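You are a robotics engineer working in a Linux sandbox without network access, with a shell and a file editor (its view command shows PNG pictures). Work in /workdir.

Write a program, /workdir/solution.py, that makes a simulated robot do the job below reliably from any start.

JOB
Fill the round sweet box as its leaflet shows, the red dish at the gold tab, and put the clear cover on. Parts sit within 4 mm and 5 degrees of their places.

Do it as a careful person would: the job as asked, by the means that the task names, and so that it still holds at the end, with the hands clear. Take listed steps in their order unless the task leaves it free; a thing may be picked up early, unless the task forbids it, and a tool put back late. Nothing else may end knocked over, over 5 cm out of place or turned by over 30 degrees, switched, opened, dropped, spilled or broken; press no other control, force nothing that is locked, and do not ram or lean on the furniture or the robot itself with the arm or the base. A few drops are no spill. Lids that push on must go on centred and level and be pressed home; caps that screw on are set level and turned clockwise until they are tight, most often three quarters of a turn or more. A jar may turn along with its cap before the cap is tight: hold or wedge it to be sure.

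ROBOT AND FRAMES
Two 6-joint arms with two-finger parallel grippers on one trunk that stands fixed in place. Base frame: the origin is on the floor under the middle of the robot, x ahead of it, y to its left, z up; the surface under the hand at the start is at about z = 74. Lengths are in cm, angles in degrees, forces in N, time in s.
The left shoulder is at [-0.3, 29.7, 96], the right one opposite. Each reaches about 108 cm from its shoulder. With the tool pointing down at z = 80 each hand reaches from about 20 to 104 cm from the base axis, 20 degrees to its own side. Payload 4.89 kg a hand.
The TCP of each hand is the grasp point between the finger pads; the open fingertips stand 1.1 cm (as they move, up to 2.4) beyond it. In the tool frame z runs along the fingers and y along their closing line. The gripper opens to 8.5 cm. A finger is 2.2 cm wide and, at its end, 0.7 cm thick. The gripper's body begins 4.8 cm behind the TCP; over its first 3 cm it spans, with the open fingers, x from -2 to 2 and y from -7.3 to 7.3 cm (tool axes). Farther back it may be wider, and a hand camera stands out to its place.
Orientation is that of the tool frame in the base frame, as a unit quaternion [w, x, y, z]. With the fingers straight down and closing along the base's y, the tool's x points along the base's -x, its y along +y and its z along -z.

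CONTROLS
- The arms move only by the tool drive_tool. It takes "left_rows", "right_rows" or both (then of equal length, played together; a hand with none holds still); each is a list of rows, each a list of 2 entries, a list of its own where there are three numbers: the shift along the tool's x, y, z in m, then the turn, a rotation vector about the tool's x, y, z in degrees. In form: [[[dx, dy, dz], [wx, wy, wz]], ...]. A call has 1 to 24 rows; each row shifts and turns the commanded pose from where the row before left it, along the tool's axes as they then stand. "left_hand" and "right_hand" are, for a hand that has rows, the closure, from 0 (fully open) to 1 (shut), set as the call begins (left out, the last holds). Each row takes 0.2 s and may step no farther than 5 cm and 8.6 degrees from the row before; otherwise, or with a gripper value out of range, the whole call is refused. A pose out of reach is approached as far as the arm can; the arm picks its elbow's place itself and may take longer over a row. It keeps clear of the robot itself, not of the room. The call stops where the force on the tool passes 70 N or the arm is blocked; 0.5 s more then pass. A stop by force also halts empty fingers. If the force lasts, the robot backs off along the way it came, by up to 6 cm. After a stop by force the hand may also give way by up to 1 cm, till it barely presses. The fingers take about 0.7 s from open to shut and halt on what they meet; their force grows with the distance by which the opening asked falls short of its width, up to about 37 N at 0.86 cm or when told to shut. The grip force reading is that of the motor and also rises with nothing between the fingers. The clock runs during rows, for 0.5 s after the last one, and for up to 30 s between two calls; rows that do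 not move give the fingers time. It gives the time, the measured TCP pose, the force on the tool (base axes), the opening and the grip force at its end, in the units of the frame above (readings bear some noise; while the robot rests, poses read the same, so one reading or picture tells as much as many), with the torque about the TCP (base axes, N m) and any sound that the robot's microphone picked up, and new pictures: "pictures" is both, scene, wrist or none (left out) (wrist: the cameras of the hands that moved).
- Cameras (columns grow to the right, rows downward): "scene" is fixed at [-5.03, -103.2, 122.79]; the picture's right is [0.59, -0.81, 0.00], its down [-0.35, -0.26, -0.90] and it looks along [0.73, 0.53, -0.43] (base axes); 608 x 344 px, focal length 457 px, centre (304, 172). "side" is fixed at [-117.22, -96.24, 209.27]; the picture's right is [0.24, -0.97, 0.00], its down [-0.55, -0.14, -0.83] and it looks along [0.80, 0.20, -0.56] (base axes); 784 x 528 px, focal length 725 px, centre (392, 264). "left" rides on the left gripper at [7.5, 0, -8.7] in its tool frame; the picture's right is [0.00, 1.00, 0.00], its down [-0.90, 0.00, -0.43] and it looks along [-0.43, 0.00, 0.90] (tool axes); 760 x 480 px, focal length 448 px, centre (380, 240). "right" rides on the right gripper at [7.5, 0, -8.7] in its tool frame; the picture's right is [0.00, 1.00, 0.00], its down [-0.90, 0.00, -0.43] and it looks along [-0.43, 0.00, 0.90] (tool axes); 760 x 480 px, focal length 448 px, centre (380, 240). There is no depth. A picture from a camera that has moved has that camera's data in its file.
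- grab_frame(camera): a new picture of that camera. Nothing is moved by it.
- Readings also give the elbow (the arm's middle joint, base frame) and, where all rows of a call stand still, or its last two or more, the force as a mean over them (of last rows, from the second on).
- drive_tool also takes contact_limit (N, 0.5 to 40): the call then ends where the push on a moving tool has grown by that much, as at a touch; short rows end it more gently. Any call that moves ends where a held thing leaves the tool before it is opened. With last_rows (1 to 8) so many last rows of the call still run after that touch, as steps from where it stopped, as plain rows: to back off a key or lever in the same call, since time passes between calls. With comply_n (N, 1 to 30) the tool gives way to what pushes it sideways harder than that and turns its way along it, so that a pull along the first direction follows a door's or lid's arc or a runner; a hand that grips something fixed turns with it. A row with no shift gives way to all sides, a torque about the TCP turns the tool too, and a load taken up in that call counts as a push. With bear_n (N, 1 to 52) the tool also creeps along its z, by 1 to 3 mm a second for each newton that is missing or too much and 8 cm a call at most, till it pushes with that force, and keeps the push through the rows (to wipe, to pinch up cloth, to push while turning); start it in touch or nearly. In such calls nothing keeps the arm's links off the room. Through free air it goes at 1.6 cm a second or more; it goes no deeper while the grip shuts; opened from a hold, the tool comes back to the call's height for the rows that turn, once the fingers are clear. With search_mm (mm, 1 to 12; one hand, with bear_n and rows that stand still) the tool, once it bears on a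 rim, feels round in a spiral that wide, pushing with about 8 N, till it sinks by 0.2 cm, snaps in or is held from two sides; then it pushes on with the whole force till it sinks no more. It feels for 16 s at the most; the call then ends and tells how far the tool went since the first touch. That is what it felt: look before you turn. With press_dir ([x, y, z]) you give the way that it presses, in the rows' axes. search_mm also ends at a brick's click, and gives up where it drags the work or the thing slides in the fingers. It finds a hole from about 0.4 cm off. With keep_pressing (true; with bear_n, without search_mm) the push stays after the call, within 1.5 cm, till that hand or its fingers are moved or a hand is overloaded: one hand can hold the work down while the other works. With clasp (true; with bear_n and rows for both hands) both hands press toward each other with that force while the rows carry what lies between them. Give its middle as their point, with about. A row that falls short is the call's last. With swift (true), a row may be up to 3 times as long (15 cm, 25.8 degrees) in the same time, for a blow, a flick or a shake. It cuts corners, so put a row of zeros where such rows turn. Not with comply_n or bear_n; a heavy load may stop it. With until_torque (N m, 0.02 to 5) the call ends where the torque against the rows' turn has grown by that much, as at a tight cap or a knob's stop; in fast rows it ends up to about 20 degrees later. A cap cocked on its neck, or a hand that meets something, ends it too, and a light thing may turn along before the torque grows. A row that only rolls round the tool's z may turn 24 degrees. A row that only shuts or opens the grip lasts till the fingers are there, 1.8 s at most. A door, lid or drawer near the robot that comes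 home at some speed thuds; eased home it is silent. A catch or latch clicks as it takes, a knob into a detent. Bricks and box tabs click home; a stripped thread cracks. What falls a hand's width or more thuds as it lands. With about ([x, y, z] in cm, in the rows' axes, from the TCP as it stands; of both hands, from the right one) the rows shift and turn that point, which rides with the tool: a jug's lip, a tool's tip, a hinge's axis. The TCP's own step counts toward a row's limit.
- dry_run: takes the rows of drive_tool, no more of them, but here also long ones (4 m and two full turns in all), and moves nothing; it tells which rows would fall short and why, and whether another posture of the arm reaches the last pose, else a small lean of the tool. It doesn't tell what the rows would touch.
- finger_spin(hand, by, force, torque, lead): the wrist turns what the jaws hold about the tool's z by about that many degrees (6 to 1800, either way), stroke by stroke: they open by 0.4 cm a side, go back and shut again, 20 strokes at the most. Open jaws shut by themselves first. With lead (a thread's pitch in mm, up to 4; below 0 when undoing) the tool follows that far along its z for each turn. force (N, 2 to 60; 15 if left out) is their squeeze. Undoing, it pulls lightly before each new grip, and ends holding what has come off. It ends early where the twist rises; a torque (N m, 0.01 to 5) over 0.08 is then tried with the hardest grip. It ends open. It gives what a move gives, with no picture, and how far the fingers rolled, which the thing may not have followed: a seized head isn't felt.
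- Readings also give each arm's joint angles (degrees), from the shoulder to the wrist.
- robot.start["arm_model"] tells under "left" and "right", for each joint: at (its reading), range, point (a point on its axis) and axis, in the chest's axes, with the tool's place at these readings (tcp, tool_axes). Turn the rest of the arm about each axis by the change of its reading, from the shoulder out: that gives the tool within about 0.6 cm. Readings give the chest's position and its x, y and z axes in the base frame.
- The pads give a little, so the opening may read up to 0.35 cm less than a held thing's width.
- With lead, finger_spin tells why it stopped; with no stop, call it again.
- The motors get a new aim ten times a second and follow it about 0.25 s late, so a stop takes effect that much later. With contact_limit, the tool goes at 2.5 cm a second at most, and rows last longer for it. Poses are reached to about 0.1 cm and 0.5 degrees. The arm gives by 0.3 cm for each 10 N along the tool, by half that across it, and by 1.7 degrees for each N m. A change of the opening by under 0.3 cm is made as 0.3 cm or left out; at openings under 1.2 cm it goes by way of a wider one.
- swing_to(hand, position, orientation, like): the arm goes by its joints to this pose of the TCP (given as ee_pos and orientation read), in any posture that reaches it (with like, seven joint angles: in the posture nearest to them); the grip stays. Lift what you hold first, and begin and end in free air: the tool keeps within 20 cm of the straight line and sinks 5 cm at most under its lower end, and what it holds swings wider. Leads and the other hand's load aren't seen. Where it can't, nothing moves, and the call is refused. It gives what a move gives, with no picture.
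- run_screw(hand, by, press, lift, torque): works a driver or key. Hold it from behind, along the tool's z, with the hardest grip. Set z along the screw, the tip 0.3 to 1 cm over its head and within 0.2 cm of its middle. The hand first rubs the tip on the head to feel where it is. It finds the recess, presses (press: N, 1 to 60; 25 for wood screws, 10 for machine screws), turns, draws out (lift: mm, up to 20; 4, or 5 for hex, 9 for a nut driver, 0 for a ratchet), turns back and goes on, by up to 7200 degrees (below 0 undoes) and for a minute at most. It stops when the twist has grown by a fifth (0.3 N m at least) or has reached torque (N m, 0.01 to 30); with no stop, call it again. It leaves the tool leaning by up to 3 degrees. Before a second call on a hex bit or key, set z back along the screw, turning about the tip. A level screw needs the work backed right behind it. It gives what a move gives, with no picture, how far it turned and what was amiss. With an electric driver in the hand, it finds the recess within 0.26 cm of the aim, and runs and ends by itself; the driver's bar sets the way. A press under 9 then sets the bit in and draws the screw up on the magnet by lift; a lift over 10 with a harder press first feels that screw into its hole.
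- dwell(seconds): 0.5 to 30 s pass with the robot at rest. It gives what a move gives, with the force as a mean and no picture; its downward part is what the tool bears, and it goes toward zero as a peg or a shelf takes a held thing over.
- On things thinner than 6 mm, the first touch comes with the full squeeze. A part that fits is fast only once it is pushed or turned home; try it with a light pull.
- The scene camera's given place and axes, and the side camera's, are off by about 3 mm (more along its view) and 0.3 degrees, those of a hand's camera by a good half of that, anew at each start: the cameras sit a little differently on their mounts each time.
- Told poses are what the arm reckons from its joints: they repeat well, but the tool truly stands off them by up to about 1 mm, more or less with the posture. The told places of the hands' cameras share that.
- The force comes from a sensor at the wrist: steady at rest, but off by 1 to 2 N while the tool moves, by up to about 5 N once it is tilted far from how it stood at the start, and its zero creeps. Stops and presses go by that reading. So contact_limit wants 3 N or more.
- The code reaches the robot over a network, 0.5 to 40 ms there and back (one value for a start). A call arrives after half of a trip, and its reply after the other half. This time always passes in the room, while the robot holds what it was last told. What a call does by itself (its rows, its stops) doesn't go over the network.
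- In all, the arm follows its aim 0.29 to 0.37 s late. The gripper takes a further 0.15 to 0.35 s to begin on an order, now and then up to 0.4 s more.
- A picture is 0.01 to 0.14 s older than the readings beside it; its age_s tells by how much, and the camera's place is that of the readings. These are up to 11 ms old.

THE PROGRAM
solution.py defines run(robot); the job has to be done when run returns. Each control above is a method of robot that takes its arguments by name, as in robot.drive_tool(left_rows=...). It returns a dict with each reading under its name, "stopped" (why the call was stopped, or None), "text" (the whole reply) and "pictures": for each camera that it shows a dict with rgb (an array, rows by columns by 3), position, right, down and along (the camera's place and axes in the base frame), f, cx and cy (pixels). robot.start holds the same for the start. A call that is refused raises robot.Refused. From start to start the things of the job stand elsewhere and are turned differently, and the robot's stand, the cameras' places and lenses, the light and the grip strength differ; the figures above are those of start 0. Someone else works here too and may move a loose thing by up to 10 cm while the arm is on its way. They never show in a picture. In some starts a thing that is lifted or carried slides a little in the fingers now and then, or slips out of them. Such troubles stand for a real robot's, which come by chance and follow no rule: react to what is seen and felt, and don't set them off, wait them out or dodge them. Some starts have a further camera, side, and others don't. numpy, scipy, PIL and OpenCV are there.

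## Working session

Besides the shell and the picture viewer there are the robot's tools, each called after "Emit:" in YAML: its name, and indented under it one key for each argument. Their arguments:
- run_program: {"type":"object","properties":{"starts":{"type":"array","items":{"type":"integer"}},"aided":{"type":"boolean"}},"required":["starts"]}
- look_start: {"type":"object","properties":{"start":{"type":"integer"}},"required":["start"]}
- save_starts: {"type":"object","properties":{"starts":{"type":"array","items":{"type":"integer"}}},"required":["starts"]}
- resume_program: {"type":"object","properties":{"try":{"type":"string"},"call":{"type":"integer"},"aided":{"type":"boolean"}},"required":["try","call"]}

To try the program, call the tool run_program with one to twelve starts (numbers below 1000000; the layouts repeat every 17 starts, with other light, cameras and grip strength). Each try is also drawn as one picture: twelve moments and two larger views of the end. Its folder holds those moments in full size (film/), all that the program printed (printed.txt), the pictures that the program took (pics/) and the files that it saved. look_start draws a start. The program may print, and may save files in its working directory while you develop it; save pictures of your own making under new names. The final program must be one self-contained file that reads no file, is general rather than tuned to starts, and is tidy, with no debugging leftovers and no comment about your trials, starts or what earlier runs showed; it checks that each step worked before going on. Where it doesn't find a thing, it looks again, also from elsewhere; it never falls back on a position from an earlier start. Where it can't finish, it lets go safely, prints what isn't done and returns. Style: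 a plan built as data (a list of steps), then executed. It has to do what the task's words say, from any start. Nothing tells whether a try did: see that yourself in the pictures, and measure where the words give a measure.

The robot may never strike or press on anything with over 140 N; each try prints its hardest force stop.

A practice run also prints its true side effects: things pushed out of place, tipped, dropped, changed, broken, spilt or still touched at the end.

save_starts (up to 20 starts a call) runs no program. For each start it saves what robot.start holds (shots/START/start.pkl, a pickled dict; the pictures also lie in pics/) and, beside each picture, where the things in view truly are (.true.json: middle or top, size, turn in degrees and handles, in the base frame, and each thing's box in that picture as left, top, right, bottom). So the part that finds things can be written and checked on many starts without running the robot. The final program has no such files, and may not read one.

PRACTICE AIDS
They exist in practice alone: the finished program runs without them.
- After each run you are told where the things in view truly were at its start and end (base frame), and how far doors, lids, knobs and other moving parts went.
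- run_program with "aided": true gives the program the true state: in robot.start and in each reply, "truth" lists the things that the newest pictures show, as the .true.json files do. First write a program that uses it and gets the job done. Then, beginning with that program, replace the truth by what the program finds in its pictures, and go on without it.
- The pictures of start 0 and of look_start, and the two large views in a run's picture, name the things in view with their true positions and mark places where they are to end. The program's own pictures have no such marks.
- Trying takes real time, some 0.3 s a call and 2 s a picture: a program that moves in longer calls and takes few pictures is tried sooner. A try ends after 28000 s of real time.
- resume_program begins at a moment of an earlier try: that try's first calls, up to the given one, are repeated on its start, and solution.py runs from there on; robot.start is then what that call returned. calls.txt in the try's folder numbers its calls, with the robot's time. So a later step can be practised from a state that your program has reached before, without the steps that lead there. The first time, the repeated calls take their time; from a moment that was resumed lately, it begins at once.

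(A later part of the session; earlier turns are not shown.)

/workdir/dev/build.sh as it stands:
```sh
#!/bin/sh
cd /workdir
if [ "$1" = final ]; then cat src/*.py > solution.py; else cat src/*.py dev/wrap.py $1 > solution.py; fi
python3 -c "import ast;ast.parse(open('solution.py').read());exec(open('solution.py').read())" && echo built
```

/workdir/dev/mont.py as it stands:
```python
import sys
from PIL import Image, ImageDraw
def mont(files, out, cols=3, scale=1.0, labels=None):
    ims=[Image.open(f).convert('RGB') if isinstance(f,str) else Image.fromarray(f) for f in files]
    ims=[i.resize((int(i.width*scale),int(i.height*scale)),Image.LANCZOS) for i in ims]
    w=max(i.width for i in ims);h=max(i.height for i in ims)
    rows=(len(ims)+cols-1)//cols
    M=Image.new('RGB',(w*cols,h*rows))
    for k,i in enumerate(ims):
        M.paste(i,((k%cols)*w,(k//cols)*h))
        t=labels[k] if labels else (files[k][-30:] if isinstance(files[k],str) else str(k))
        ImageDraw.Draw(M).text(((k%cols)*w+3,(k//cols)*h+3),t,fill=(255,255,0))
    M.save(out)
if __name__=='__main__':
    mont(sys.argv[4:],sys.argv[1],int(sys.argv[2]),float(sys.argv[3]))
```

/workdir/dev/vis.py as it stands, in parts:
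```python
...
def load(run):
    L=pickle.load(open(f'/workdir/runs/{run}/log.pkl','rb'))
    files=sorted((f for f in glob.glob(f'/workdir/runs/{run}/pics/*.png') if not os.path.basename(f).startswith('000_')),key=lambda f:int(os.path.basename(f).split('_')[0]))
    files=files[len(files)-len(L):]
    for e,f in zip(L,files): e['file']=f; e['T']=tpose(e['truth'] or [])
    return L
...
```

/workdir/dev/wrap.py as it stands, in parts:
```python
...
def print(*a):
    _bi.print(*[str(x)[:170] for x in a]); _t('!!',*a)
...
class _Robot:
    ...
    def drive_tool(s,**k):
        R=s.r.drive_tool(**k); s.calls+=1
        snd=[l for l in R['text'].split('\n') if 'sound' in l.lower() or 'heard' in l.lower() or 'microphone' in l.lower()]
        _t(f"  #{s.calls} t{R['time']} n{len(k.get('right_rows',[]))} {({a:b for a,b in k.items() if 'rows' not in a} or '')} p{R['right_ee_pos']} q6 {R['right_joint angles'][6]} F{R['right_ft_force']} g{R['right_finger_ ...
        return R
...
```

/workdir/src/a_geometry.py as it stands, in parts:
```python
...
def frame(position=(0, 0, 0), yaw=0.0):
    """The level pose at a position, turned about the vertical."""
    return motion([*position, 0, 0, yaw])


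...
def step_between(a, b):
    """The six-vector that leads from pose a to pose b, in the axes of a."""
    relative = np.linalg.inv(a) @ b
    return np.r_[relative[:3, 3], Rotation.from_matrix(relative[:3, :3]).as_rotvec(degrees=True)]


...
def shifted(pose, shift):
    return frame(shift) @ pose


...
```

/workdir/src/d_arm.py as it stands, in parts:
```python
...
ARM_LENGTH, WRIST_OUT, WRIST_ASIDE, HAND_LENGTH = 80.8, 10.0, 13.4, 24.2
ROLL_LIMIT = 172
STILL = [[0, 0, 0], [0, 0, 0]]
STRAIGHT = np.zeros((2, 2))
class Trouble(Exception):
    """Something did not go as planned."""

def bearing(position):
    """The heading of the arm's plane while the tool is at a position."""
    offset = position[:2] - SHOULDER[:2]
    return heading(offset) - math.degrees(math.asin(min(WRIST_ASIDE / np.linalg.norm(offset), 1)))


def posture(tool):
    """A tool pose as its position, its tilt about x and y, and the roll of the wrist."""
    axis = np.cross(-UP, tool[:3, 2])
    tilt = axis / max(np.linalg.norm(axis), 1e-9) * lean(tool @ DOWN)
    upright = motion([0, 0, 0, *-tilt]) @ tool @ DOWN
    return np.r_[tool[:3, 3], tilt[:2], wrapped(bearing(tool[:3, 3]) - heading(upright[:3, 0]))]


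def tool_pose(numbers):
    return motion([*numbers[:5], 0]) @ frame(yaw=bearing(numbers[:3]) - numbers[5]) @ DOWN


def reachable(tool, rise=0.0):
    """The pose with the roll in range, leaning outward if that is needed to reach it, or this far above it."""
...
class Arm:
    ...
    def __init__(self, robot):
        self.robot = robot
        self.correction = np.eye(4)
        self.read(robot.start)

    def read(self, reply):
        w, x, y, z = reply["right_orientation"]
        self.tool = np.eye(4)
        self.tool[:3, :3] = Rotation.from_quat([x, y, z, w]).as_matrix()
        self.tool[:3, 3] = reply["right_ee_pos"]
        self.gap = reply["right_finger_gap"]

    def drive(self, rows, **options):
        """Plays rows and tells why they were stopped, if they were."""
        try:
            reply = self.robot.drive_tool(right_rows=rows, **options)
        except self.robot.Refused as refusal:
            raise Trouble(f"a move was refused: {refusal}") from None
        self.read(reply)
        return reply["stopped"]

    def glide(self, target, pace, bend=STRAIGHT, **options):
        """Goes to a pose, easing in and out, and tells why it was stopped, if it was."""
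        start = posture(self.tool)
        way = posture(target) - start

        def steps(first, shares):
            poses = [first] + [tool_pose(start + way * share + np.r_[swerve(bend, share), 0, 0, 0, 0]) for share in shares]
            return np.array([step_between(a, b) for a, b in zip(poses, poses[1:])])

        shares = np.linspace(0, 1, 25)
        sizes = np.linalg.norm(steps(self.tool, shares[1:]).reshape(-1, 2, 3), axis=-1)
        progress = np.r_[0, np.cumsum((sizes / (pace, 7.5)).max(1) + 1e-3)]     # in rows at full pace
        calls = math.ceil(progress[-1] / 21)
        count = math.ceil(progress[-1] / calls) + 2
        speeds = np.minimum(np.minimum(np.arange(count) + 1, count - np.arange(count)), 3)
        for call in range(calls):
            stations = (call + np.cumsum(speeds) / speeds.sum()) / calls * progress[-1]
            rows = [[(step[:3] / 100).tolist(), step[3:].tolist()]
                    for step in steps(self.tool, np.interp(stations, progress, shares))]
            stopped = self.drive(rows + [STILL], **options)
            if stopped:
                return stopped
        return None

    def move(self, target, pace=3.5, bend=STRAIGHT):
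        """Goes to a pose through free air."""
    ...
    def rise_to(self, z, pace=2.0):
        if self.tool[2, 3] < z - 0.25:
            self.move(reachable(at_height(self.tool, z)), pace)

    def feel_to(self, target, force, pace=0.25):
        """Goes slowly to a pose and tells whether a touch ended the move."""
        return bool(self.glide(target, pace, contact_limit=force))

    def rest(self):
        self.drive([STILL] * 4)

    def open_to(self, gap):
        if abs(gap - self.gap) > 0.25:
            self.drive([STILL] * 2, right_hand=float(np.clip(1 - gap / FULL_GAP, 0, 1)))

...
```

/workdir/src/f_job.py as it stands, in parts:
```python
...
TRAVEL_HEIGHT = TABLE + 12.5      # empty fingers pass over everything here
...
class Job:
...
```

```bash
cd /workdir; cat src/f_job.py
```

```text
# ---------------------------------------------------------------- the job

TRAVEL_HEIGHT = TABLE + 12.5      # empty fingers pass over everything here
# Views of the box, as (height over the table, roll of the wrist).
BOX_VIEWS = ((26, 0), (15, -110), (15, 0), (15, 110))
# Views of the table, as (distance beyond the box, distance to its left, roll of the wrist), and their height.
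SURVEY_VIEWS = ((-15, 28, 30), (-25, 0, 30), (5, 15, -60), (5, -20, 160), (-25, -10, -60), (5, 28, 60), (-10, 0, -160))
SURVEY_HEIGHT = 38


def offset(name, pose, goal):
    """How far a part is from a goal: sideways, upward and in angle."""
    step = step_between(goal, pose)
    angle = lean(np.linalg.inv(goal) @ pose) if SHAPES[name].is_round else np.linalg.norm(step[3:])
    return np.linalg.norm(step[:2]), step[2], angle


def convincing(fit):
    return fit.score > 0.45 and fit.agreement > 0.6 and fit.count > 25


class Job:
    def __init__(self, robot):
        self.start = robot.start
        self.arm = Arm(robot)
        self.calibrated = False
        self.poses = {}          # where the box and each loose part were last seen
        self.seats = {}          # the pose of each finished part in the frame of the box
        self.doubtful = set()    # things that may have fallen or moved since they were seen
        self.known_table = []    # points at which something has stood
        self.failed = []         # tool poses at which a grasp did not work
        self.held = None         # the name of the part in the fingers
        self.hold = None         # its pose in the tool frame
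        self.grip = None

    # ------------------------------------------------------------ what is where

    def held_pose(self):
        return self.arm.tool @ self.hold

    def things(self, but=None, box=None):
        """The poses of all known things but one, with the box where it is or at a pose to try."""
        things = dict(self.poses) if box is None else dict(self.poses, box=box)
        things.update({name: things["box"] @ seat for name, seat in self.seats.items()})
        if self.held:
            things[self.held] = self.held_pose()
        things.pop(but, None)
        return things

    def area(self):
        """Corners of a region that is known to be table."""
        return np.vstack([self.known_table, carried(self.poses["box"], circle(7.5, 0, 12)[0])[:, :2]])

    # ------------------------------------------------------------ seeing

    def sight(self, view, name):
        return Sight(view, SHAPES[name].marks, view.screen(self.things(but=name)))

    def box_sight(self, view, pose):
        """The box together with the tops of the parts that are in it."""
        tops = [replace(marks, points=carried(seat, marks.points), normals=marks.normals @ seat[:3, :3].T,
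                        weight=marks.weight / 3) for name, seat in self.seats.items() for marks in SHAPES[name].top_marks]
        return Sight(view, SHAPES["box"].marks + tops, view.screen(self.things(but="box", box=pose)))

    def fit_box(self, view, pose, spread):
        for size in (spread, spread / 3):
            pose = climb([self.box_sight(view, pose)], [pose], (size, size, 0, 0, 0, 8 * size), rounds=3, count=60)[0]
        fit = refine([self.box_sight(view, pose)], pose, (1, 1, 0 if self.calibrated else 0.5, 0, 0, 5))
        return replace(fit, pose=at_height(fit.pose, TABLE))

    def turned_to_tab(self, views, pose):
        """Of the seven turns that suit the dividers, the one that suits the tab and the dishes, else the nearest."""
        def worth(turn):
            change = abs(step_between(self.poses["box"], turn)[5])
            return total_score([self.box_sight(view, turn) for view in views], turn[None])[0] - change / 1e4

        return max((pose @ frame(yaw=k * SECTOR) for k in range(7)), key=worth)

    def see_box(self, view, within=14):
        """Brings the box's pose up to date from a view, and tells whether it could."""
        fit = self.fit_box(view, self.poses["box"], 0.2)
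        if fit.agreement < 0.65 or fit.count < 40:
            sight = Sight(view, SHAPES["box"].marks, view.screen({self.held: self.held_pose()} if self.held else {}))
            fits = [self.fit_box(view, self.turned_to_tab([view], rough.pose), 0.3)
                    for rough in detect(sight, SHAPES["box"], self.poses["box"][:3, 3], within)]
            fit = max(fits, key=lambda other: other.score, default=fit)
            if fit.agreement < 0.65 or fit.count < 100:
                return False
        self.poses["box"] = fit.pose
        return True

    def spot(self, view, name, middle, within):
        """Looks for a thing that stands on the table, clear of the box and the cover."""
        sight = self.sight(view, name)
        large = [pose for other, pose in self.poses.items() if other != name and other in ("box", "cover")]
        for fit in detect(sight, SHAPES[name], middle, within):
            if convincing(fit) and sight.in_view(fit.pose) > 0.55 and all(apart(fit.pose, pose) > 12 for pose in large):
                return fit
        return None

    def see_held(self, view):
        """Brings the held part's pose in the fingers up to date."""
        sights = [Sight(view, SHAPES[self.held].marks, view.fingers)]
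        tool, expected = self.arm.tool, self.held_pose()
        fits = []
        for slide, swing in ((0.2, 0.7), (0.7, 6)):
            start = climb(sights, [expected] * 4, (slide, 0.05, 0.7, 0, swing, 0), axes=tool)[0]
            fits.append(refine(sights, expected, (0.5, 0.1, 1, 0.2, swing, 0.3), axes=tool, start=start))
        fit = fits[fits[1].count > 1.15 * fits[0].count]
        if fit.agreement < 0.45:
            raise Trouble(f"the {self.held} part is not in the fingers as expected")
        self.hold = np.linalg.inv(tool) @ fit.pose

    # ------------------------------------------------------------ moving the empty hand

    def travel(self, target):
        """Goes over everything on the table to a pose, or to above it if it is low."""
        self.arm.rise_to(TRAVEL_HEIGHT)
        self.arm.open_to(FULL_GAP)
        self.arm.move(reachable(at_height(target, max(target[2, 3], TRAVEL_HEIGHT))), pace=4.5)

    def look_from(self, position, height, roll, back=0.0):
        """A view from over a position, or from some way back of it on the camera's side."""
        self.arm.rise_to(TABLE + min(height, 30), pace=4)
        self.travel(tool_pose(np.r_[position[:2], TABLE + height, 0, 0, roll]) @ frame((back, 0, 0)))
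        return self.arm.look()

    def first_views(self):
        here = self.arm.tool[:3, 3]
        if "box" not in self.poses:
            yield View(self.start["pictures"]["right"], self.arm.tool, self.arm.gap)
        for roll in (0, -80, -160, 80):
            yield self.look_from(here, SURVEY_HEIGHT, roll)
        yield self.arm.look_from_afar()

    def survey_views(self):
        middle = self.poses["box"][:3, 3]
        ahead = heading(middle - SHOULDER)
        for beyond, left, roll in SURVEY_VIEWS:
            yield self.look_from(middle + beyond * direction(ahead) + left * direction(ahead + 90), SURVEY_HEIGHT, roll)

    def views_round(self, name):
        """Three views of a part, two of them slanting in from the open side of the table."""
        middle, box = self.poses[name][:3, 3], self.poses["box"][:3, 3]
        front = box - 25 * direction(heading(box - SHOULDER))
        roll = bearing(middle) - heading(middle - front)
        stations = sorted((wrapped(roll + turn), back) for turn, back in ((55, 11), (-55, 11), (180, 2)))
        return [self.look_from(middle, 17 + 1.3 * SHAPES[name].radius, *station) for station in stations]

    def views_of_box(self):
        yield self.arm.look()
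        for roll in (-115, 0, 115):
            yield self.look_from(self.poses["box"][:3, 3], 24, roll, back=3)

    # ------------------------------------------------------------ finding things

    def find_box(self):
        """Finds the box and its tab, and learns from it how the camera sits on the hand."""
        fit = next(filter(None, (self.spot(view, "box", self.arm.tool[:3, 3], 55) for view in self.first_views())), None)
        if not fit:
            raise Trouble("the box is not to be seen")
        self.poses["box"] = fit.pose
        views, poses = [], []
        for height, roll in BOX_VIEWS:
            views.append(self.look_from(self.poses["box"][:3, 3], height, roll))
            if not self.see_box(views[-1]):
                raise Trouble("the box is not where it was")
            poses.append(self.poses["box"])
        if max(apart(pose, poses[-1]) for pose in poses) > 1.5:
            raise Trouble("the box has moved")
        pose = self.turned_to_tab(views, poses[-1])
        correction, self.poses["box"], error = calibrate([self.box_sight(view, pose) for view in views], pose)
        if error > 0.7:
            raise Trouble("the views of the box disagree")
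        self.arm.correction, self.calibrated = correction, True

    def find_box_again(self):
        for height, roll in ((30, 0), (SURVEY_HEIGHT, 120), (SURVEY_HEIGHT, -120), (20, 60)):
            if self.see_box(self.look_from(self.poses["box"][:3, 3], height, roll), within=25):
                self.doubtful.discard("box")
                return
        raise Trouble("the box is not to be seen")

    def find_parts(self, *names):
        """Looks over the table, from one place after another, until these parts are found."""
        middle, views, best = self.poses["box"][:3, 3], [], {}
        for view in self.survey_views():
            views.append(view)
            for name in names:
                fit = self.spot(view, name, middle, 60)
                if fit and (name not in best or fit.score > best[name].score):
                    best[name], self.poses[name] = fit, fit.pose
            if all(name in best and best[name].score > 0.6 for name in names):
                break
        self.known_table += [fit.pose[:2, 3] for fit in best.values()]
        self.doubtful -= set(best)
        for name in names:
            if name not in best:
                fits = detect_anyhow([self.sight(view, name) for view in views], SHAPES[name], middle, 60)
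                if not fits or merit(fits[0]) < 0.55:
                    raise Trouble(f"the {name} part is not to be seen")
                self.poses[name] = fits[0].pose
                self.doubtful.add(name)

    def look_closely(self, name):
        """Looks at a standing part from over its grasp, and tells whether it is there or near."""
        for _ in range(3):
            before = self.poses[name]
            hand = best_grasp(name, self.things(), self.failed)[1]
            self.travel(shifted(before @ hand, UP * 6))
            fit = self.spot(self.arm.look(), name, before[:3, 3], 14)
            if not fit or fit.agreement < 0.7:
                return False
            self.poses[name] = fit.pose
            if apart(before, fit.pose) < 2:
                return True
        return False

    def examine(self, name):
        """Looks from three sides for a part that may have fallen, and tells whether it was found."""
        for _ in range(3):
            before, views = self.poses[name], self.views_round(name)
            self.see_box(min(views, key=lambda view: apart(view.camera, self.poses["box"])), within=5)
            fits = detect_anyhow([self.sight(view, name) for view in views], SHAPES[name], before[:3, 3], 20)
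            if not fits or merit(fits[0]) < 0.55:
                return False
            self.poses[name] = fits[0].pose
            if apart(before, fits[0].pose) < 5 and merit(fits[0]) > 0.7:
                self.doubtful.discard(name)
                return True
        return False

    def locate(self, name):
        """Finds out just how a part lies, looking farther afield only if it has to."""
        for _ in range(2):
            if name not in self.doubtful and self.look_closely(name) or self.examine(name):
                return
            self.find_parts(name)
        raise Trouble(f"the {name} part does not show clearly")

    # ------------------------------------------------------------ taking and carrying a part

    def pick(self, name):
        arm, shape, pose = self.arm, SHAPES[name], self.poses[name]
        grip, hand = best_grasp(name, self.things(), self.failed)
        grasp = reachable(pose @ hand, rise=TRAVEL_HEIGHT - (pose @ hand)[2, 3])
        near = grasp @ frame(-UP * (3 if grip.fits_box else 6))
        if apart(arm.tool, near) > 2.5 or np.linalg.norm(step_between(arm.tool, near)[3:]) > 20:
            self.travel(shifted(near, UP * 3))
        arm.open_to(grip.opening)
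        arm.move(near)
        self.failed.append(grasp)
        if arm.feel_to(grasp, force=6, pace=0.3):
            raise Trouble(f"the fingers touched something on their way to the {name} part")
        view = arm.look()
        if lean(pose) < 3:
            fit = refine([Sight(view, shape.marks, view.fingers)], pose, (0.2, 0.2, 0.05, 0, 0, 2))
        else:
            fit = refine([Sight(view, [*shape.marks, *shape.side_marks], view.fingers)], pose, full_freedom(shape, 0.2, 2))
        if merit(fit) < 0.55:
            raise Trouble(f"the {name} part is no longer between the fingers")
        arm.open_to(0)
        # The closing pads centre the part and square it; only what lies in their plane is left as it was.
        off = step_between(fit.pose @ hand, arm.tool) * (1, 0, 1, 0, 1, 0)
        self.held, self.hold, self.grip = name, np.linalg.inv(hand @ motion(off)), grip
        self.check_grip()
        self.failed.pop()

    def is_holding(self):
        return self.held is not None and abs(self.arm.gap - self.grip.width) < 0.5

    def check_grip(self):
        if not self.is_holding():
            raise Trouble(f"the {self.held} part is not held")

    def carry_over(self, target):
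        """Takes the held part, clear of everything else, to above a tool pose."""
        arm, name = self.arm, self.held
        others, end = self.things(but=name), target @ self.hold
        bend, foot = best_way(name, self.held_pose()[:2, 3], end[:2, 3], others, self.area())
        z = foot + max(tool[2, 3] - lowest(name, tool @ self.hold) for tool in (arm.tool, target))
        arm.rise_to(z, pace=1.2)
        self.check_grip()
        arm.move(reachable(at_height(target, z)), 2.5, bend)
        self.check_grip()

    def release(self, wider):
        arm, name, pose = self.arm, self.held, self.held_pose()
        arm.open_to(arm.gap + wider)
        self.held, self.poses[name] = None, pose
        arm.move(reachable(arm.tool @ frame(-UP * 6)), pace=1.2)

    def set_down(self):
        name = self.held
        self.arm.feel_to(shifted(self.arm.tool, UP * (TABLE - 0.4 - lowest(name, self.held_pose()))), force=5)
        self.release(1.5)
        if lean(self.poses[name]) > 10 or self.poses[name][2, 3] > TABLE + 1.2:
            self.doubtful.add(name)
        else:
            self.poses[name] = levelled(self.poses[name], TABLE)

    def set_aside(self):
        """Stands the held part on a bare spot, as upright as the hand can turn it."""
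        name, others = self.held, self.things(but=self.held)
        spot = bare_spot(name, self.held_pose()[:2, 3], others, self.area())
        pitch = np.clip(heading((-self.hold[2, 2], self.hold[0, 2])), -38, 48)
        tools = [frame((*spot, 0), yaw) @ pitched(pitch) @ DOWN for yaw in ALL_ROUND]
        tools = [shifted(tool, UP * (TABLE - lowest(name, tool @ self.hold))) for tool in tools]
        roll = posture(self.arm.tool)[5]
        self.carry_over(min(tools, key=lambda tool: strain(tool, self.grip.opening, others)
                            + (abs(posture(tool)[5] - roll) + abs(posture(tool)[5])) / 200))
        self.set_down()

    # ------------------------------------------------------------ putting it in

    def seated_tool(self):
        """The tool pose that has the held part in its place; a round one keeps its turn."""
        goal = self.poses["box"] @ PLACES[self.held]
        if SHAPES[self.held].is_round:
            goal = frame(goal[:3, 3], heading(self.held_pose()[:3, 0]))
        return goal @ np.linalg.inv(self.hold)

    def held_offset(self):
        return offset(self.held, self.held_pose(), self.poses["box"] @ PLACES[self.held])

    def put_in(self):
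        """Lines the held part up over its place by sight and lowers it until it is felt to sit."""
        arm = self.arm
        for _ in range(8):
            self.carry_over(self.seated_tool())
            view = arm.look()
            self.see_held(view)
            if not self.see_box(view):
                self.doubtful.add("box")
                raise Trouble("the box is not where it was")
            aside, _, angle = self.held_offset()
            if aside > 0.3 or angle > 2.5:
                continue
            seated = self.seated_tool()
            if aside > 0.06 or angle > 0.8:
                arm.move(at_height(seated, arm.tool[2, 3]))
            arm.feel_to(shifted(seated, -UP * 0.2), force=7)
            self.check_grip()
            if self.held_offset()[1] < 0.3:
                return
        raise Trouble(f"the {self.held} part does not go into its place")

    def accept(self, name, pose):
        """Counts a part as finished if it lies in its place, and tells whether it does."""
        seat = np.linalg.inv(self.poses["box"]) @ pose
        aside, above, angle = offset(name, seat, PLACES[name])
        if aside > 0.33 or above > 0.3 or angle > 4:
            return False
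        self.seats[name] = levelled(seat, BOX_FLOOR)
        self.poses.pop(name, None)
        return True

    def seen_in_place(self, name, view):
        shape = SHAPES[name]
        sights = [Sight(view, shape.top_marks, view.screen(self.things(but=name)))]
        expected = levelled(self.things()[name], TABLE + BOX_FLOOR)
        start = climb(sights, [expected], standing_freedom(shape, 0.15, 1.5))[0]
        fit = refine(sights, start, standing_freedom(shape, 0.5, 5))
        return fit.agreement > 0.7 and fit.score > 0.3 and fit.count > 12 and self.accept(name, fit.pose)

    def confirm(self, *names):
        """Checks that parts sit in their places, from other sides if need be; any that does not is in doubt."""
        for view in self.views_of_box():
            if self.see_box(view):
                names = [name for name in names if not self.seen_in_place(name, view)]
            if not names:
                return True
        for name in names:
            self.poses[name] = self.things()[name]
            self.seats.pop(name, None)
            self.doubtful.add(name)
        return False

    def fit_part(self, name):
        for _ in range(5):
            if "box" in self.doubtful:
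                self.find_box_again()
            self.locate(name)
            if self.accept(name, self.poses[name]):
                return
            self.pick(name)
            if not self.grip.fits_box:
                self.set_aside()
                continue
            self.put_in()
            self.release(1.3 if SHAPES[name].is_round else 0.65)
            self.arm.open_to(FULL_GAP)
            if self.confirm(name):
                return
        raise Trouble(f"the {name} part does not sit right")

    def review(self, *names):
        """Checks from above that these parts are all in their places, and sees to any that is not."""
        self.travel(tool_pose(np.r_[self.poses["box"][:2, 3], TABLE + 24, 0, 0, 0]) @ frame((4, 0, 0)))
        self.confirm(*(name for name in names if name in self.seats))
        for name in names:
            if name not in self.seats:
                self.fit_part(name)

    def withdraw(self):
        self.arm.rise_to(TABLE + 30, pace=3)

    def let_go(self):
        """After trouble: sets down what the fingers still hold, and lifts them clear."""
        self.arm.rest()
        if self.is_holding():
            try:
                self.set_aside()
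            except Trouble:
                self.arm.rest()
        if self.is_holding():
            self.set_down()
        if self.held:
            self.poses[self.held] = levelled(self.held_pose(), TABLE)
            self.doubtful.add(self.held)
            self.arm.open_to(min(self.arm.gap + 1, FULL_GAP))
            self.held = None
        self.arm.rise_to(TRAVEL_HEIGHT, pace=1.2)


# ---------------------------------------------------------------- the plan

DISHES = ("yellow", "orange", "red", "pink", "purple", "blue", "green")     # in the leaflet's order
PLAN = [("find the box and its tab", Job.find_box, ()),
        ("find the parts", Job.find_parts, (*DISHES, "pot", "cover")),
        *((f"put the {colour} dish in", Job.fit_part, (colour,)) for colour in DISHES),
        ("check the ring of dishes", Job.review, DISHES),
        ("put the pot in the middle", Job.fit_part, ("pot",)),
        ("put the cover on", Job.fit_part, ("cover",)),
        ("take the hand away", Job.withdraw, ())]
ATTEMPTS = 7


def attempt(job, title, action, arguments):
    """Tries one step of the plan until it has worked, and tells whether it has."""
    for _ in range(ATTEMPTS):
        try:
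            action(job, *arguments)
            return True
        except Trouble as trouble:
            print(f"{title}: {trouble}")
        try:
            job.let_go()
        except Trouble as trouble:
            print(f"letting go: {trouble}")
    return False


def run(robot):
    job = Job(robot)
    for index, step in enumerate(PLAN):
        if not attempt(job, *step):
            print("Not done: " + "; ".join(title for title, _, _ in PLAN[index:]))
            return
    print("The box is filled and covered.")
```

```bash
cd /workdir; ls runs; cat dev/wrap.py; cat dev/show.sh; sh dev/show.sh runs/012_start12 2>/dev/null | tail -50 | cut -c1-220
```

```text
002_start13
003_start0
004_start0
006_start0
007_start0
007_start1
007_start2
007_start3
008_start0
009_start4
009_start5
009_start6
009_start7
009_start8
010_start5
010_start7
011_start10
011_start7
011_start9
012_start11
012_start12
012_start14
013_start12


# ======== development logging ========
import pickle as _pk, time as _tm, functools as _ft, traceback as _tb
_TR=open('trace.txt','w') if False else None
import builtins as _bi
def _t(*a):
    _bi.print(*a,file=_TR,flush=True)
def print(*a):
    _bi.print(*[str(x)[:170] for x in a]); _t('!!',*a)
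_LOG=[]; _NAME={'round':'box','white':'pot','clear':'cover'}
_STATE={'truth':{}, 'n':0}
def _tp(things):
    T={}
    for t in things or []:
        n=t['name'].split()[0]; n=_NAME.get(n,n)
        if n not in SHAPES or 'yaw' not in t: continue
        _STATE[n]=(t['centre'],t.get('tilt',0))
        c=np.array(t['centre'],float); y=t['yaw']-90
        if n=='box': c=c-0.9*direction(y)
        T[n]=frame((c[0],c[1],t['foot_top_z'][0]),y)
    return T
def _p(P): return f"({P[0,3]:.2f},{P[1,3]:.2f},{P[2,3]:.2f} y{heading(P[:3,0]):.1f} l{lean(P):.1f})"
def _f(f): return 'None' if f is None else f"{_p(f.pose)} s{f.score:.2f} a{f.agreement:.2f} n{f.count}"
def _vs(n,P):
    T=_STATE['truth'].get(n)
    return '' if T is None else f" T{(P[:3,3]-T[:3,3]).round(2).tolist()}"+('' if SHAPES[n].is_round else f" {wrapped(heading(P[:3,0])-heading(T[:3,0])):.1f}")
class _Robot:
    def __init__(s,r): s.r=r; s.start=r.start; s.Refused=r.Refused; s.calls=0
    def drive_tool(s,**k):
        R=s.r.drive_tool(**k); s.calls+=1
        snd=[l for l in R['text'].split('\n') if 'sound' in l.lower() or 'heard' in l.lower() or 'microphone' in l.lower()]
        _t(f"  #{s.calls} t{R['time']} n{len(k.get('right_rows',[]))} {({a:b for a,b in k.items() if 'rows' not in a} or '')} p{R['right_ee_pos']} q6 {R['right_joint angles'][6]} F{R['right_ft_force']} g{R['right_finger_gap']}", R['stopped'] or '', *snd)
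        return R
    def grab_frame(s,**k):
        R=s.r.grab_frame(**k); s.calls+=1
        _STATE['truth']=_tp(R.get('truth')); J=_STATE['job']
        pic={a:b for a,b in R['pictures'][k['camera']].items() if a!='rgb'}
        _LOG.append(dict(call=s.calls,cam=k['camera'],pic=pic,truth=R.get('truth'),tool=J.arm.tool,gap=J.arm.gap,corr=J.arm.correction,held=J.held,hold=J.hold,poses=dict(J.poses),seats=dict(J.seats),doubtful=set(J.doubtful),where=[f.name for f in _tb.extract_stack()[:-1]][-7:]))
        _t(f"  #{s.calls} picture {len(_LOG)}")
        return R
    def __getattr__(s,a):
        def call(**k):
            s.calls+=1; return getattr(s.r,a)(**k)
        return call
def _after(owner,name,show):
    get=(lambda:owner[name]) if isinstance(owner,dict) else (lambda:getattr(owner,name))
    try: old=get()
    except (KeyError,AttributeError): return
    @_ft.wraps(old)
    def new(*a,**k):
        r=old(*a,**k)
        try: show(r,*a,**k)
        except Exception as e: _t('log error',name,repr(e))
        return r
    if isinstance(owner,dict): owner[name]=new
    else: setattr(owner,name,new)
def _shape_name(sh): return [n for n,s in SHAPES.items() if s is sh][0]
_after(globals(),'detect',lambda r,si,sh,*a,**k: r and _t('    detect',_shape_name(sh),_f(r[0]),f'v{si.in_view(r[0].pose):.2f}',_vs(_shape_name(sh),r[0].pose)))
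_after(globals(),'detect_anyhow',lambda r,si,sh,*a,**k: [_t('    anyhow',_shape_name(sh),_f(f),'centre',carried(f.pose,np.array([[0,0,sh.height/2]]))[0].round(1),'true',_STATE.get(_shape_name(sh))) for f in r[:1]])
_after(globals(),'best_grasp',lambda r,n,*a: _t('    grasp',n,'grip',GRIPS[n].index(r[0]),'pitch',round(heading((-r[1][2,2],r[1][2,0]))),'lean',round(lean(a[0][n]@r[1]@DOWN))))
_after(globals(),'best_way',lambda r,n,*a: _t('    way',r[0].round(0).tolist(),round(r[1]-TABLE,1)))
_after(globals(),'calibrate',lambda r,*a: _t('    calib',step_between(np.eye(4),r[0]).round(3),_p(r[1]),_vs('box',r[1]),round(r[2],2)))
_after(globals(),'offset',lambda r,n,P,G: _t('    offset',n,step_between(G,P).round(2).tolist()))
_after(Job,'fit_box',lambda r,*a,**k: _t('    box',_f(r),_vs('box',r.pose)))
_after(Job,'see_held',lambda r,J,v: _t('    held',J.held,_p(J.held_pose()),_vs(J.held,J.held_pose()),'in tool',J.hold[:3,3].round(2).tolist(),f'pitch {math.degrees(math.asin(J.hold[0,2])):.1f}'))
_after(globals(),'refine',lambda r,*a,**k: _tb.extract_stack()[-3].name not in ('detect','detect_anyhow','calibrate','fit_box','<listcomp>') and _tb.extract_stack()[-2].name not in ('detect','detect_anyhow','calibrate','fit_box') and _t('      refine',_tb.extract_stack()[-3].name,_f(r)))
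_attempt=attempt
def attempt(job,title,*a):
    _STATE['job']=job; _t('==',title,f'cpu {_tm.process_time():.0f}'); return _attempt(job,title,*a)
_run=run
def run(robot):
    global _TR; _TR=open('trace.txt','w')
    try: _run(_Robot(robot))
    except Exception: _bi.print(_tb.format_exc()); raise
    finally: _pk.dump(_LOG,open('log.pkl','wb'))
#!/bin/sh
# condensed trace
grep -v '^  #' /workdir/runs/$1/trace.txt | grep -v -E '^    (way|offset|box|detect|held) |refine (see_held|seen_in)' | cut -c1-${2:-150}
```

```bash
cd /workdir; ls shots; python3 - <<'E'
import pickle,glob,numpy as np
for s in sorted(glob.glob('shots/*/start.pkl'),key=lambda p:int(p.split('/')[1])):
    d=pickle.load(open(s,'rb'))
    print(s.split('/')[1], np.round(d['left_ee_pos']), np.round(d['left_elbow']), np.round(d['left_joint angles']), '|', np.round(d['right_ee_pos']), np.round(d['chest position']), np.round(d['chest axes'][0],2))
E
cat dev/r7.sh
```

```text
0
1
10
11
12
13
14
15
16
17
18
2
21
22
24
27
3
30
31
34
35
38
39
4
41
44
47
48
5
51
52
55
58
6
7
8
9
0 [ 56.   1. 109.] [ 18.  35. 136.] [27. 19.  0. 76. 95. 90. 27.] | [ 41. -51. 108.] [-0.  0. 96.] [1. 0. 0.]
1 [ 38.  -6. 109.] [ 11.  36. 138.] [43. 10.  0. 87. 97. 90. 43.] | [ 46. -48. 107.] [ 0.  0. 96.] [1. 0. 0.]
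2 [ 56.   1. 103.] [ 19.  34. 136.] [ 28.  21.   0.  81. 102.  90.  28.] | [ 31. -75. 105.] [-0. -0. 96.] [1. 0. 0.]
3 [ 47.  -8. 106.] [ 17.  33. 136.] [39. 20.  0. 80. 99. 90. 39.] | [ 29. -77. 106.] [-0.  0. 96.] [1. 0. 0.]
4 [ 56.   0. 102.] [ 20.  34. 135.] [ 28.  22.   0.  82. 103.  90.  28.] | [ 58. -55. 105.] [ 0. -0. 96.] [1. 0. 0.]
5 [60.  0. 98.] [ 23.  33. 134.] [ 26.  28.   0.  79. 107.  90.  26.] | [ 44. -50.  99.] [-0.  0. 96.] [1. 0. 0.]
6 [56. -2. 99.] [ 21.  32. 135.] [ 30.  25.   0.  81. 106.  90.  30.] | [ 32. -77. 105.] [-0.  0. 96.] [1. 0. 0.]
7 [ 56.  -2. 104.] [ 20.  33. 135.] [ 30.  23.   0.  76. 100.  90.  30.] | [ 53. -54. 103.] [-0. -0. 96.] [1. 0. 0.]
8 [ 56.  -2. 102.] [ 20.  33. 135.] [ 29.  23.   0.  79. 103.  90.  29.] | [ 30. -77.  98.] [-0. -0. 96.] [1. 0. 0.]
9 [56.  4. 98.] [ 19.  35. 136.] [ 25.  20.   0.  90. 110.  90.  25.] | [ 38. -88.  99.] [ 0. -0. 96.] [1. 0. 0.]
10 [56. -2. 98.] [ 21.  33. 135.] [ 29.  25.   0.  84. 109.  90.  30.] | [ 45. -60. 107.] [-0. -0. 96.] [1. 0. 0.]
11 [ 56.  -0. 103.] [ 20.  34. 135.] [ 28.  22.   0.  81. 103.  90.  28.] | [ 31. -78. 102.] [ 0. -0. 96.] [1. 0. 0.]
12 [ 56.  -7. 103.] [ 22.  31. 134.] [ 33.  27.   0.  72. 100.  90.  33.] | [ 32. -78. 102.] [ 0.  0. 96.] [1. 0. 0.]
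13 [ 56.  -7. 107.] [ 22.  31. 134.] [33. 27.  0. 68. 94. 90. 33.] | [ 47. -45. 106.] [ 0. -0. 96.] [1. 0. 0.]
14 [ 56.   3. 104.] [ 18.  35. 136.] [ 26.  19.   0.  82. 101.  90.  26.] | [ 60. -52. 103.] [-0.  0. 96.] [1. 0. 0.]
15 [ 47.  -9. 101.] [ 18.  31. 135.] [ 40.  22.   0.  83. 106.  90.  40.] | [ 31. -78. 104.] [-0.  0. 96.] [1. 0. 0.]
16 [ 56.  -1. 103.] [ 20.  33. 135.] [ 29.  22.   0.  80. 102.  90.  29.] | [ 36. -52. 104.] [ 0. -0. 96.] [1. 0. 0.]
17 [ 56.  -5. 104.] [ 21.  31. 134.] [32. 26.  0. 72. 98. 90. 32.] | [ 43. -56. 102.] [ 0. -0. 96.] [1. 0. 0.]
18 [ 47.  -7. 106.] [ 16.  33. 136.] [38. 19.  0. 80. 99. 90. 38.] | [ 40. -46. 102.] [-0. -0. 96.] [1. 0. 0.]
21 [56. -2. 98.] [ 22.  32. 134.] [ 30.  26.   0.  83. 108.  90.  30.] | [ 53. -52. 106.] [-0. -0. 96.] [1. 0. 0.]
22 [ 56.  -1. 105.] [ 20.  34. 135.] [ 29.  22.   0.  78. 100.  90.  29.] | [ 56. -52. 108.] [-0.  0. 96.] [1. 0. 0.]
24 [ 56.  -5. 107.] [ 21.  32. 134.] [32. 25.  0. 70. 95. 90. 32.] | [ 32. -76. 102.] [ 0.  0. 96.] [1. 0. 0.]
27 [ 56.  -4. 105.] [ 21.  32. 135.] [31. 25.  0. 73. 98. 90. 31.] | [ 48. -63. 103.] [ 0.  0. 96.] [1. 0. 0.]
30 [ 56.  -1. 106.] [ 20.  34. 135.] [29. 22.  0. 76. 98. 90. 29.] | [ 43. -49. 105.] [-0. -0. 96.] [1. 0. 0.]
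31 [ 56.  -2. 106.] [ 20.  33. 135.] [30. 23.  0. 74. 97. 90. 30.] | [ 49. -61. 107.] [-0.  0. 96.] [1. 0. 0.]
34 [ 56.  -1. 104.] [ 20.  34. 135.] [ 29.  22.   0.  79. 101.  90.  29.] | [ 47. -44. 103.] [-0. -0. 96.] [1. 0. 0.]
35 [ 47.  -7. 102.] [ 17.  32. 136.] [ 38.  20.   0.  84. 104.  90.  38.] | [ 51. -57. 105.] [ 0. -0. 96.] [1. 0. 0.]
38 [ 56.   3. 104.] [ 18.  35. 136.] [ 26.  19.   0.  82. 102.  90.  26.] | [ 53. -52. 106.] [-0.  0. 96.] [1. 0. 0.]
39 [ 56.  -0. 104.] [ 19.  34. 136.] [ 28.  21.   0.  79. 101.  90.  28.] | [ 37. -51. 105.] [-0.  0. 96.] [1. 0. 0.]
41 [ 56.  -1. 108.] [ 19.  34. 135.] [29. 22.  0. 73. 95. 90. 29.] | [ 36. -50. 107.] [-0. -0. 96.] [1. 0. 0.]
44 [ 47.  -6. 100.] [ 17.  33. 136.] [ 38.  20.   0.  87. 107.  90.  38.] | [ 31. -77.  98.] [ 0.  0. 96.] [1. 0. 0.]
47 [ 56.  -2. 108.] [ 20.  33. 135.] [30. 22.  0. 72. 95. 90. 30.] | [ 46. -49. 106.] [-0. -0. 96.] [1. 0. 0.]
48 [ 56.   1. 104.] [ 19.  35. 136.] [ 27.  20.   0.  81. 101.  90.  27.] | [ 46. -50. 100.] [ 0.  0. 96.] [1. 0. 0.]
51 [ 56.  -2. 100.] [ 21.  33. 135.] [ 29.  24.   0.  82. 106.  90.  29.] | [ 49. -54.  98.] [ 0.  0. 96.] [1. 0. 0.]
52 [ 56.  -1. 107.] [ 19.  34. 135.] [29. 22.  0. 75. 96. 90. 29.] | [ 45. -62. 100.] [ 0. -0. 96.] [1. 0. 0.]
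55 [63. -1. 98.] [ 26.  32. 132.] [ 27.  32.   0.  74. 105.  90.  26.] | [ 40. -56.  99.] [-0. -0. 96.] [1. 0. 0.]
58 [ 56.  -0. 100.] [ 20.  33. 135.] [ 28.  23.   0.  83. 106.  90.  28.] | [ 42. -42. 108.] [-0.  0. 96.] [1. 0. 0.]
(python3 dev/t7.py $(seq 0 2 40) > /tmp/a.txt 2>&1 & python3 dev/t7.py $(seq 1 2 41) > /tmp/b.txt 2>&1; wait); sort -n /tmp/a.txt /tmp/b.txt | sed 's/([^y]* y/(y/g'
```

```bash
cd /workdir; sh dev/show.sh 012_start12 190 | tail -40; grep -n -i 'other arm' runs/012_start12/trace.txt | head -5 | cut -c1-300; ls runs/013_start12; cat runs/013_start12/printed.txt | cut -c1-400 | head -20
```

```text
== find the box and its tab cpu 0
    calib [-0.009  0.166 -0.156  0.127  0.093  0.049] (62.33,-58.17,74.00 y133.4 l0.0)  T[0.01, 0.09, 0.0] 0.4 0.17
== find the parts cpu 4
== put the yellow dish in cpu 16
    grasp yellow grip 0 pitch 0 lean 0
    grasp yellow grip 0 pitch 0 lean 0
      refine pick (86.69,-46.68,74.02 y109.1 l0.0) s0.73 a0.81 n98
== put the orange dish in cpu 17
    grasp orange grip 0 pitch 0 lean 0
    grasp orange grip 0 pitch 0 lean 0
      refine pick (72.42,-25.38,74.02 y141.5 l0.0) s0.78 a0.84 n112
== put the red dish in cpu 18
    grasp red grip 0 pitch 0 lean 0
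    grasp red grip 0 pitch 0 lean 0
      refine pick (40.15,-50.86,74.00 y-35.8 l0.0) s0.72 a0.83 n101
== put the pink dish in cpu 19
    grasp pink grip 0 pitch 0 lean 0
    grasp pink grip 0 pitch 0 lean 0
      refine pick (71.99,-39.76,74.01 y123.4 l0.0) s0.62 a0.78 n95
== put the purple dish in cpu 20
    grasp purple grip 0 pitch 0 lean 0
    grasp purple grip 0 pitch 0 lean 0
      refine pick (86.32,-30.69,74.03 y-176.5 l0.0) s0.72 a0.84 n112
    SABOTAGE purple (78.63,-41.96,82.29 y-22.8 l59.3)
!! put the purple dish in: dropped on purpose
!! put the purple dish in: a pose is out of reach
!! put the purple dish in: a pose is out of reach
!! put the purple dish in: a pose is out of reach
!! put the purple dish in: a pose is out of reach
!! put the purple dish in: a pose is out of reach
!! put the purple dish in: a pose is out of reach
!! Not done: put the purple dish in; put the blue dish in; put the green dish in; check the ring of dishes; put the pot in the middle; put the cover on; take the hand away
calls.txt
film
film.png
printed.txt
solution.py
{'stopped': 'None', 'text': 'right hand would fall short: row 1, 2 (row 1: the arm would meet the other arm; short by 2.0 cm and 0.0 degrees; no clear posture reaches the last pose from here; it does with the tool turned by [10.0, 11.0, -3.0] degrees about the base axes)', 'right hand would fall short': 'row 1, 2 (row 1: the arm would meet the other arm; short by 2.0 cm and 0.0 degrees; no clear p
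[10.0, 37.6, 0.0, 105.1, 181.4, 139.3, 117.7] [ 73.2 -35.1  92.4 -46.7 -36.8 120.4]
{'stopped': 'None', 'text': 'every row is in reach', 'every row is in reach': '', 'pictures': '{}'}
```

View /workdir/start0/pics/000_side.png

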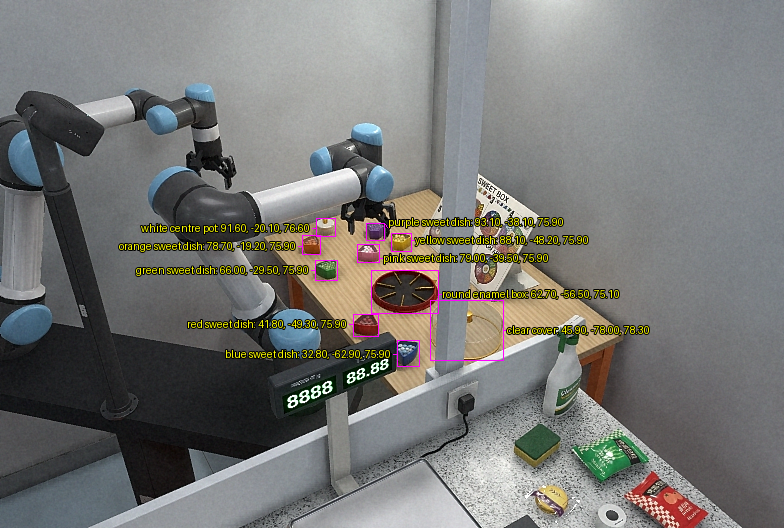

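```bash
cd /workdir; python3 - <<'E'
import re
p='src/d_arm.py'; s=open(p).read()
s=s.replace('''ROLL_LIMIT = 172
''','''LEFT_REST = np.array([36.0, 14.0])         # in front of the left shoulder, out of the right arm's way
ROLL_LIMIT = 172
''')
s=s.replace('''def bearing(position):''','''def reported_pose(reply, side):
    w, x, y, z = reply[f"{side}_orientation"]
    pose = frame(reply[f"{side}_ee_pos"])
    pose[:3, :3] = Rotation.from_quat([x, y, z, w]).as_matrix()
    return pose


def row_of(step):
    return [(step[:3] / 100).tolist(), step[3:].tolist()]


def bearing(position):''',1)
s=s.replace('''        self.read(robot.start)

    def read(self, reply):
        w, x, y, z = reply["right_orientation"]
        self.tool = np.eye(4)
        self.tool[:3, :3] = Rotation.from_quat([x, y, z, w]).as_matrix()
        self.tool[:3, 3] = reply["right_ee_pos"]
        self.gap = reply["right_finger_gap"]

    def drive(self, rows, **options):
        """Plays rows and tells why they were stopped, if they were."""
        try:
            reply = self.robot.drive_tool(right_rows=rows, **options)
        except self.robot.Refused as refusal:
            raise Trouble(f"a move was refused: {refusal}") from None
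        self.read(reply)
        return reply["stopped"]
''','''        self.read(robot.start)

    def read(self, reply):
        self.tool, self.left_tool = reported_pose(reply, "right"), reported_pose(reply, "left")
        self.gap = reply["right_finger_gap"]

    def drive(self, **order):
        """Plays rows and tells why they were stopped, if they were."""
        try:
            reply = self.robot.drive_tool(**order)
        except self.robot.Refused as refusal:
            raise Trouble(f"a move was refused: {refusal}") from None
        self.read(reply)
        return reply["stopped"]

    def park_left_hand(self):
        rest = shifted(self.left_tool, (*(LEFT_REST - self.left_tool[:2, 3]), 0))
        self.drive(left_rows=[row_of(step_between(self.left_tool, rest) / 16)] * 16)
''')
s=s.replace('''            rows = [[(step[:3] / 100).tolist(), step[3:].tolist()]
                    for step in steps(self.tool, np.interp(stations, progress, shares))]
            stopped = self.drive(rows + [STILL], **options)
''','''            rows = [row_of(step) for step in steps(self.tool, np.interp(stations, progress, shares))]
            stopped = self.drive(right_rows=rows + [STILL], **options)
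''')
s=s.replace("self.drive([STILL] * 4)","self.drive(right_rows=[STILL] * 4)").replace("self.drive([STILL] * 2, right_hand","self.drive(right_rows=[STILL] * 2, right_hand")
s=s.replace('''    def feel_to(self, target, force''','''    def straighten(self):
        self.move(reachable(tool_pose(posture(self.tool) * (1, 1, 1, 0, 0, 1))), pace=2)

    def feel_to(self, target, force''')
open(p,'w').write(s)
p='src/f_job.py'; s=open(p).read()
s=s.replace('''        self.arm.rise_to(TRAVEL_HEIGHT, pace=1.2)
''','''        self.arm.rise_to(TRAVEL_HEIGHT, pace=1.2)
        self.arm.straighten()
''')
s=s.replace('''    def withdraw(self):''','''    def make_room(self):
        self.arm.park_left_hand()

    def withdraw(self):''')
s=s.replace('''PLAN = [("find the box''','''PLAN = [("draw the left hand back", Job.make_room, ()),
        ("find the box''')
open(p,'w').write(s)
E
grep -n 'drive(' src/*.py dev/sab*.py; sh dev/build.sh; time sh dev/r7.sh | cut -c1-170
```

```text
src/d_arm.py:84:    def drive(self, **order):
src/d_arm.py:95:        self.drive(left_rows=[row_of(step_between(self.left_tool, rest) / 16)] * 16)
src/d_arm.py:115:            stopped = self.drive(right_rows=rows + [STILL], **options)
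src/d_arm.py:143:        self.drive(right_rows=[STILL] * 4)
src/d_arm.py:147:            self.drive(right_rows=[STILL] * 2, right_hand=float(np.clip(1 - gap / FULL_GAP, 0, 1)))
built
                           ~~~~~~^^^^^^^
                           ~~~~~~^^^^^^^
    t=truth_of(name,es); J=job_of(es[0]); vs=[view_of(e) for e in es]; t0=time.time()
    t=truth_of(name,es); J=job_of(es[0]); vs=[view_of(e) for e in es]; t0=time.time()
  File "/workdir/dev/t7.py", line 6, in <module>
  File "/workdir/dev/t7.py", line 6, in <module>
  File "<string>", line 42, in job_of
  File "<string>", line 42, in job_of
  File "<string>", line 667, in reported_pose
  File "<string>", line 667, in reported_pose
  File "<string>", line 727, in __init__
  File "<string>", line 727, in __init__
  File "<string>", line 730, in read
  File "<string>", line 730, in read
  File "<string>", line 954, in __init__
  File "<string>", line 954, in __init__
KeyError: 'left_orientation'
KeyError: 'left_orientation'
Traceback (most recent call last):
Traceback (most recent call last):
real	0m0.445s
user	0m0.796s
sys	0m0.076s
```

```bash
cd /workdir; sed -n 30,50p dev/vis.py; cat dev/t7.py
```

```text
from PIL import Image
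def load(run):
    L=pickle.load(open(f'/workdir/runs/{run}/log.pkl','rb'))
    files=sorted((f for f in glob.glob(f'/workdir/runs/{run}/pics/*.png') if not os.path.basename(f).startswith('000_')),key=lambda f:int(os.path.basename(f).split('_')[0]))
    files=files[len(files)-len(L):]
    for e,f in zip(L,files): e['file']=f; e['T']=tpose(e['truth'] or [])
    return L
def view_of(e,corr=None):
    p=dict(e['pic'],rgb=np.array(Image.open(e['file']).convert('RGB')))
    return View(p,e['tool'],e['gap'],e['corr'] if corr is None else corr) if e['cam']=='right' else View(p)
def job_of(e):
    class R: start={'right_orientation':[0,0,1,0],'right_ee_pos':[0,0,0],'right_finger_gap':8}
    J=Job(R); J.arm.tool=e['tool']; J.arm.gap=e['gap']; J.arm.correction=e['corr']; J.poses=dict(e['poses']); J.seats=dict(e['seats']); J.held=e['held']; J.hold=e['hold']; return J
def P_(P): return f"({P[0,3]:.2f},{P[1,3]:.2f},{P[2,3]:.2f} y{heading(P[:3,0]):.1f} l{lean(P):.1f})"
def F_(f): return 'None' if f is None else f"{P_(f.pose)} s{f.score:.2f} a{f.agreement:.2f} n{f.count}"
def edge_image(v,sights,pose,k=1,im=None):
    if im is None:
        im=np.clip(v.colour,0,255).astype(np.uint8); im=cv2.resize(im,None,fx=k,fy=k,interpolation=cv2.INTER_CUBIC)
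    for si in sights:
        pts,px,ac,st=si.edges(pose,2)
        if len(pts)==0: continue
__name__='x'
exec(open('/workdir/dev/t6.py').read())
sel=[int(a) for a in sys.argv[1:]]
for k,(run,name,es) in enumerate(cases()):
    if sel and k not in sel: continue
    t=truth_of(name,es); J=job_of(es[0]); vs=[view_of(e) for e in es]; t0=time.time()
    fits=detect_anyhow([J.sight(v,name) for v in vs],SHAPES[name],J.things()[name][:3,3],20)
    def err(f): return np.linalg.norm(carried(f.pose,np.array([[0,0,SHAPES[name].height/2]]))[0]-t['centre'])
    def ok(f): return err(f)<.5 and abs(lean(f.pose)-t.get('tilt',0))<6
    other=[f for f in fits if np.linalg.norm((f.pose-fits[0].pose)[:3,2:]*(1,.3))>.3 or (not SHAPES[name].is_round and np.linalg.norm(f.pose[:3,0]-fits[0].pose[:3,0])>.3)]
    print(k,name,t.get('tilt',0),'OK ' if ok(fits[0]) else 'BAD',f'{err(fits[0]):.2f}',F_(fits[0]),'| next',F_(other[0]) if other else '', 'good' if other and ok(other[0]) else '',f'{time.time()-t0:.0f}s',flush=True)
    row=[]
    for v in vs:
        c=v.project(np.array(t['centre'],float)); r=100 if name!='cover' else 170; k_=80/r
        im=cv2.warpAffine(np.clip(v.colour,0,255).astype(np.uint8),np.float32([[k_,0,80-c[0]*k_],[0,k_,80-c[1]*k_]]),(160,160))
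        sol=SHAPES[name].solids[0]
        for q,z in zip((v.project(carried(fits[0].pose,sol))-c)*k_+80,sol[:,2]): cv2.circle(im,(int(q[0]),int(q[1])),1 if z>1 else 0,(0,255,255) if z>1 else (255,0,255),-1)
        row.append(im)
    cv2.putText(row[0],str(k),(3,14),0,.5,(255,255,255),2); Image.fromarray(np.hstack(row)).save(f'/tmp/case{k}.png')
```

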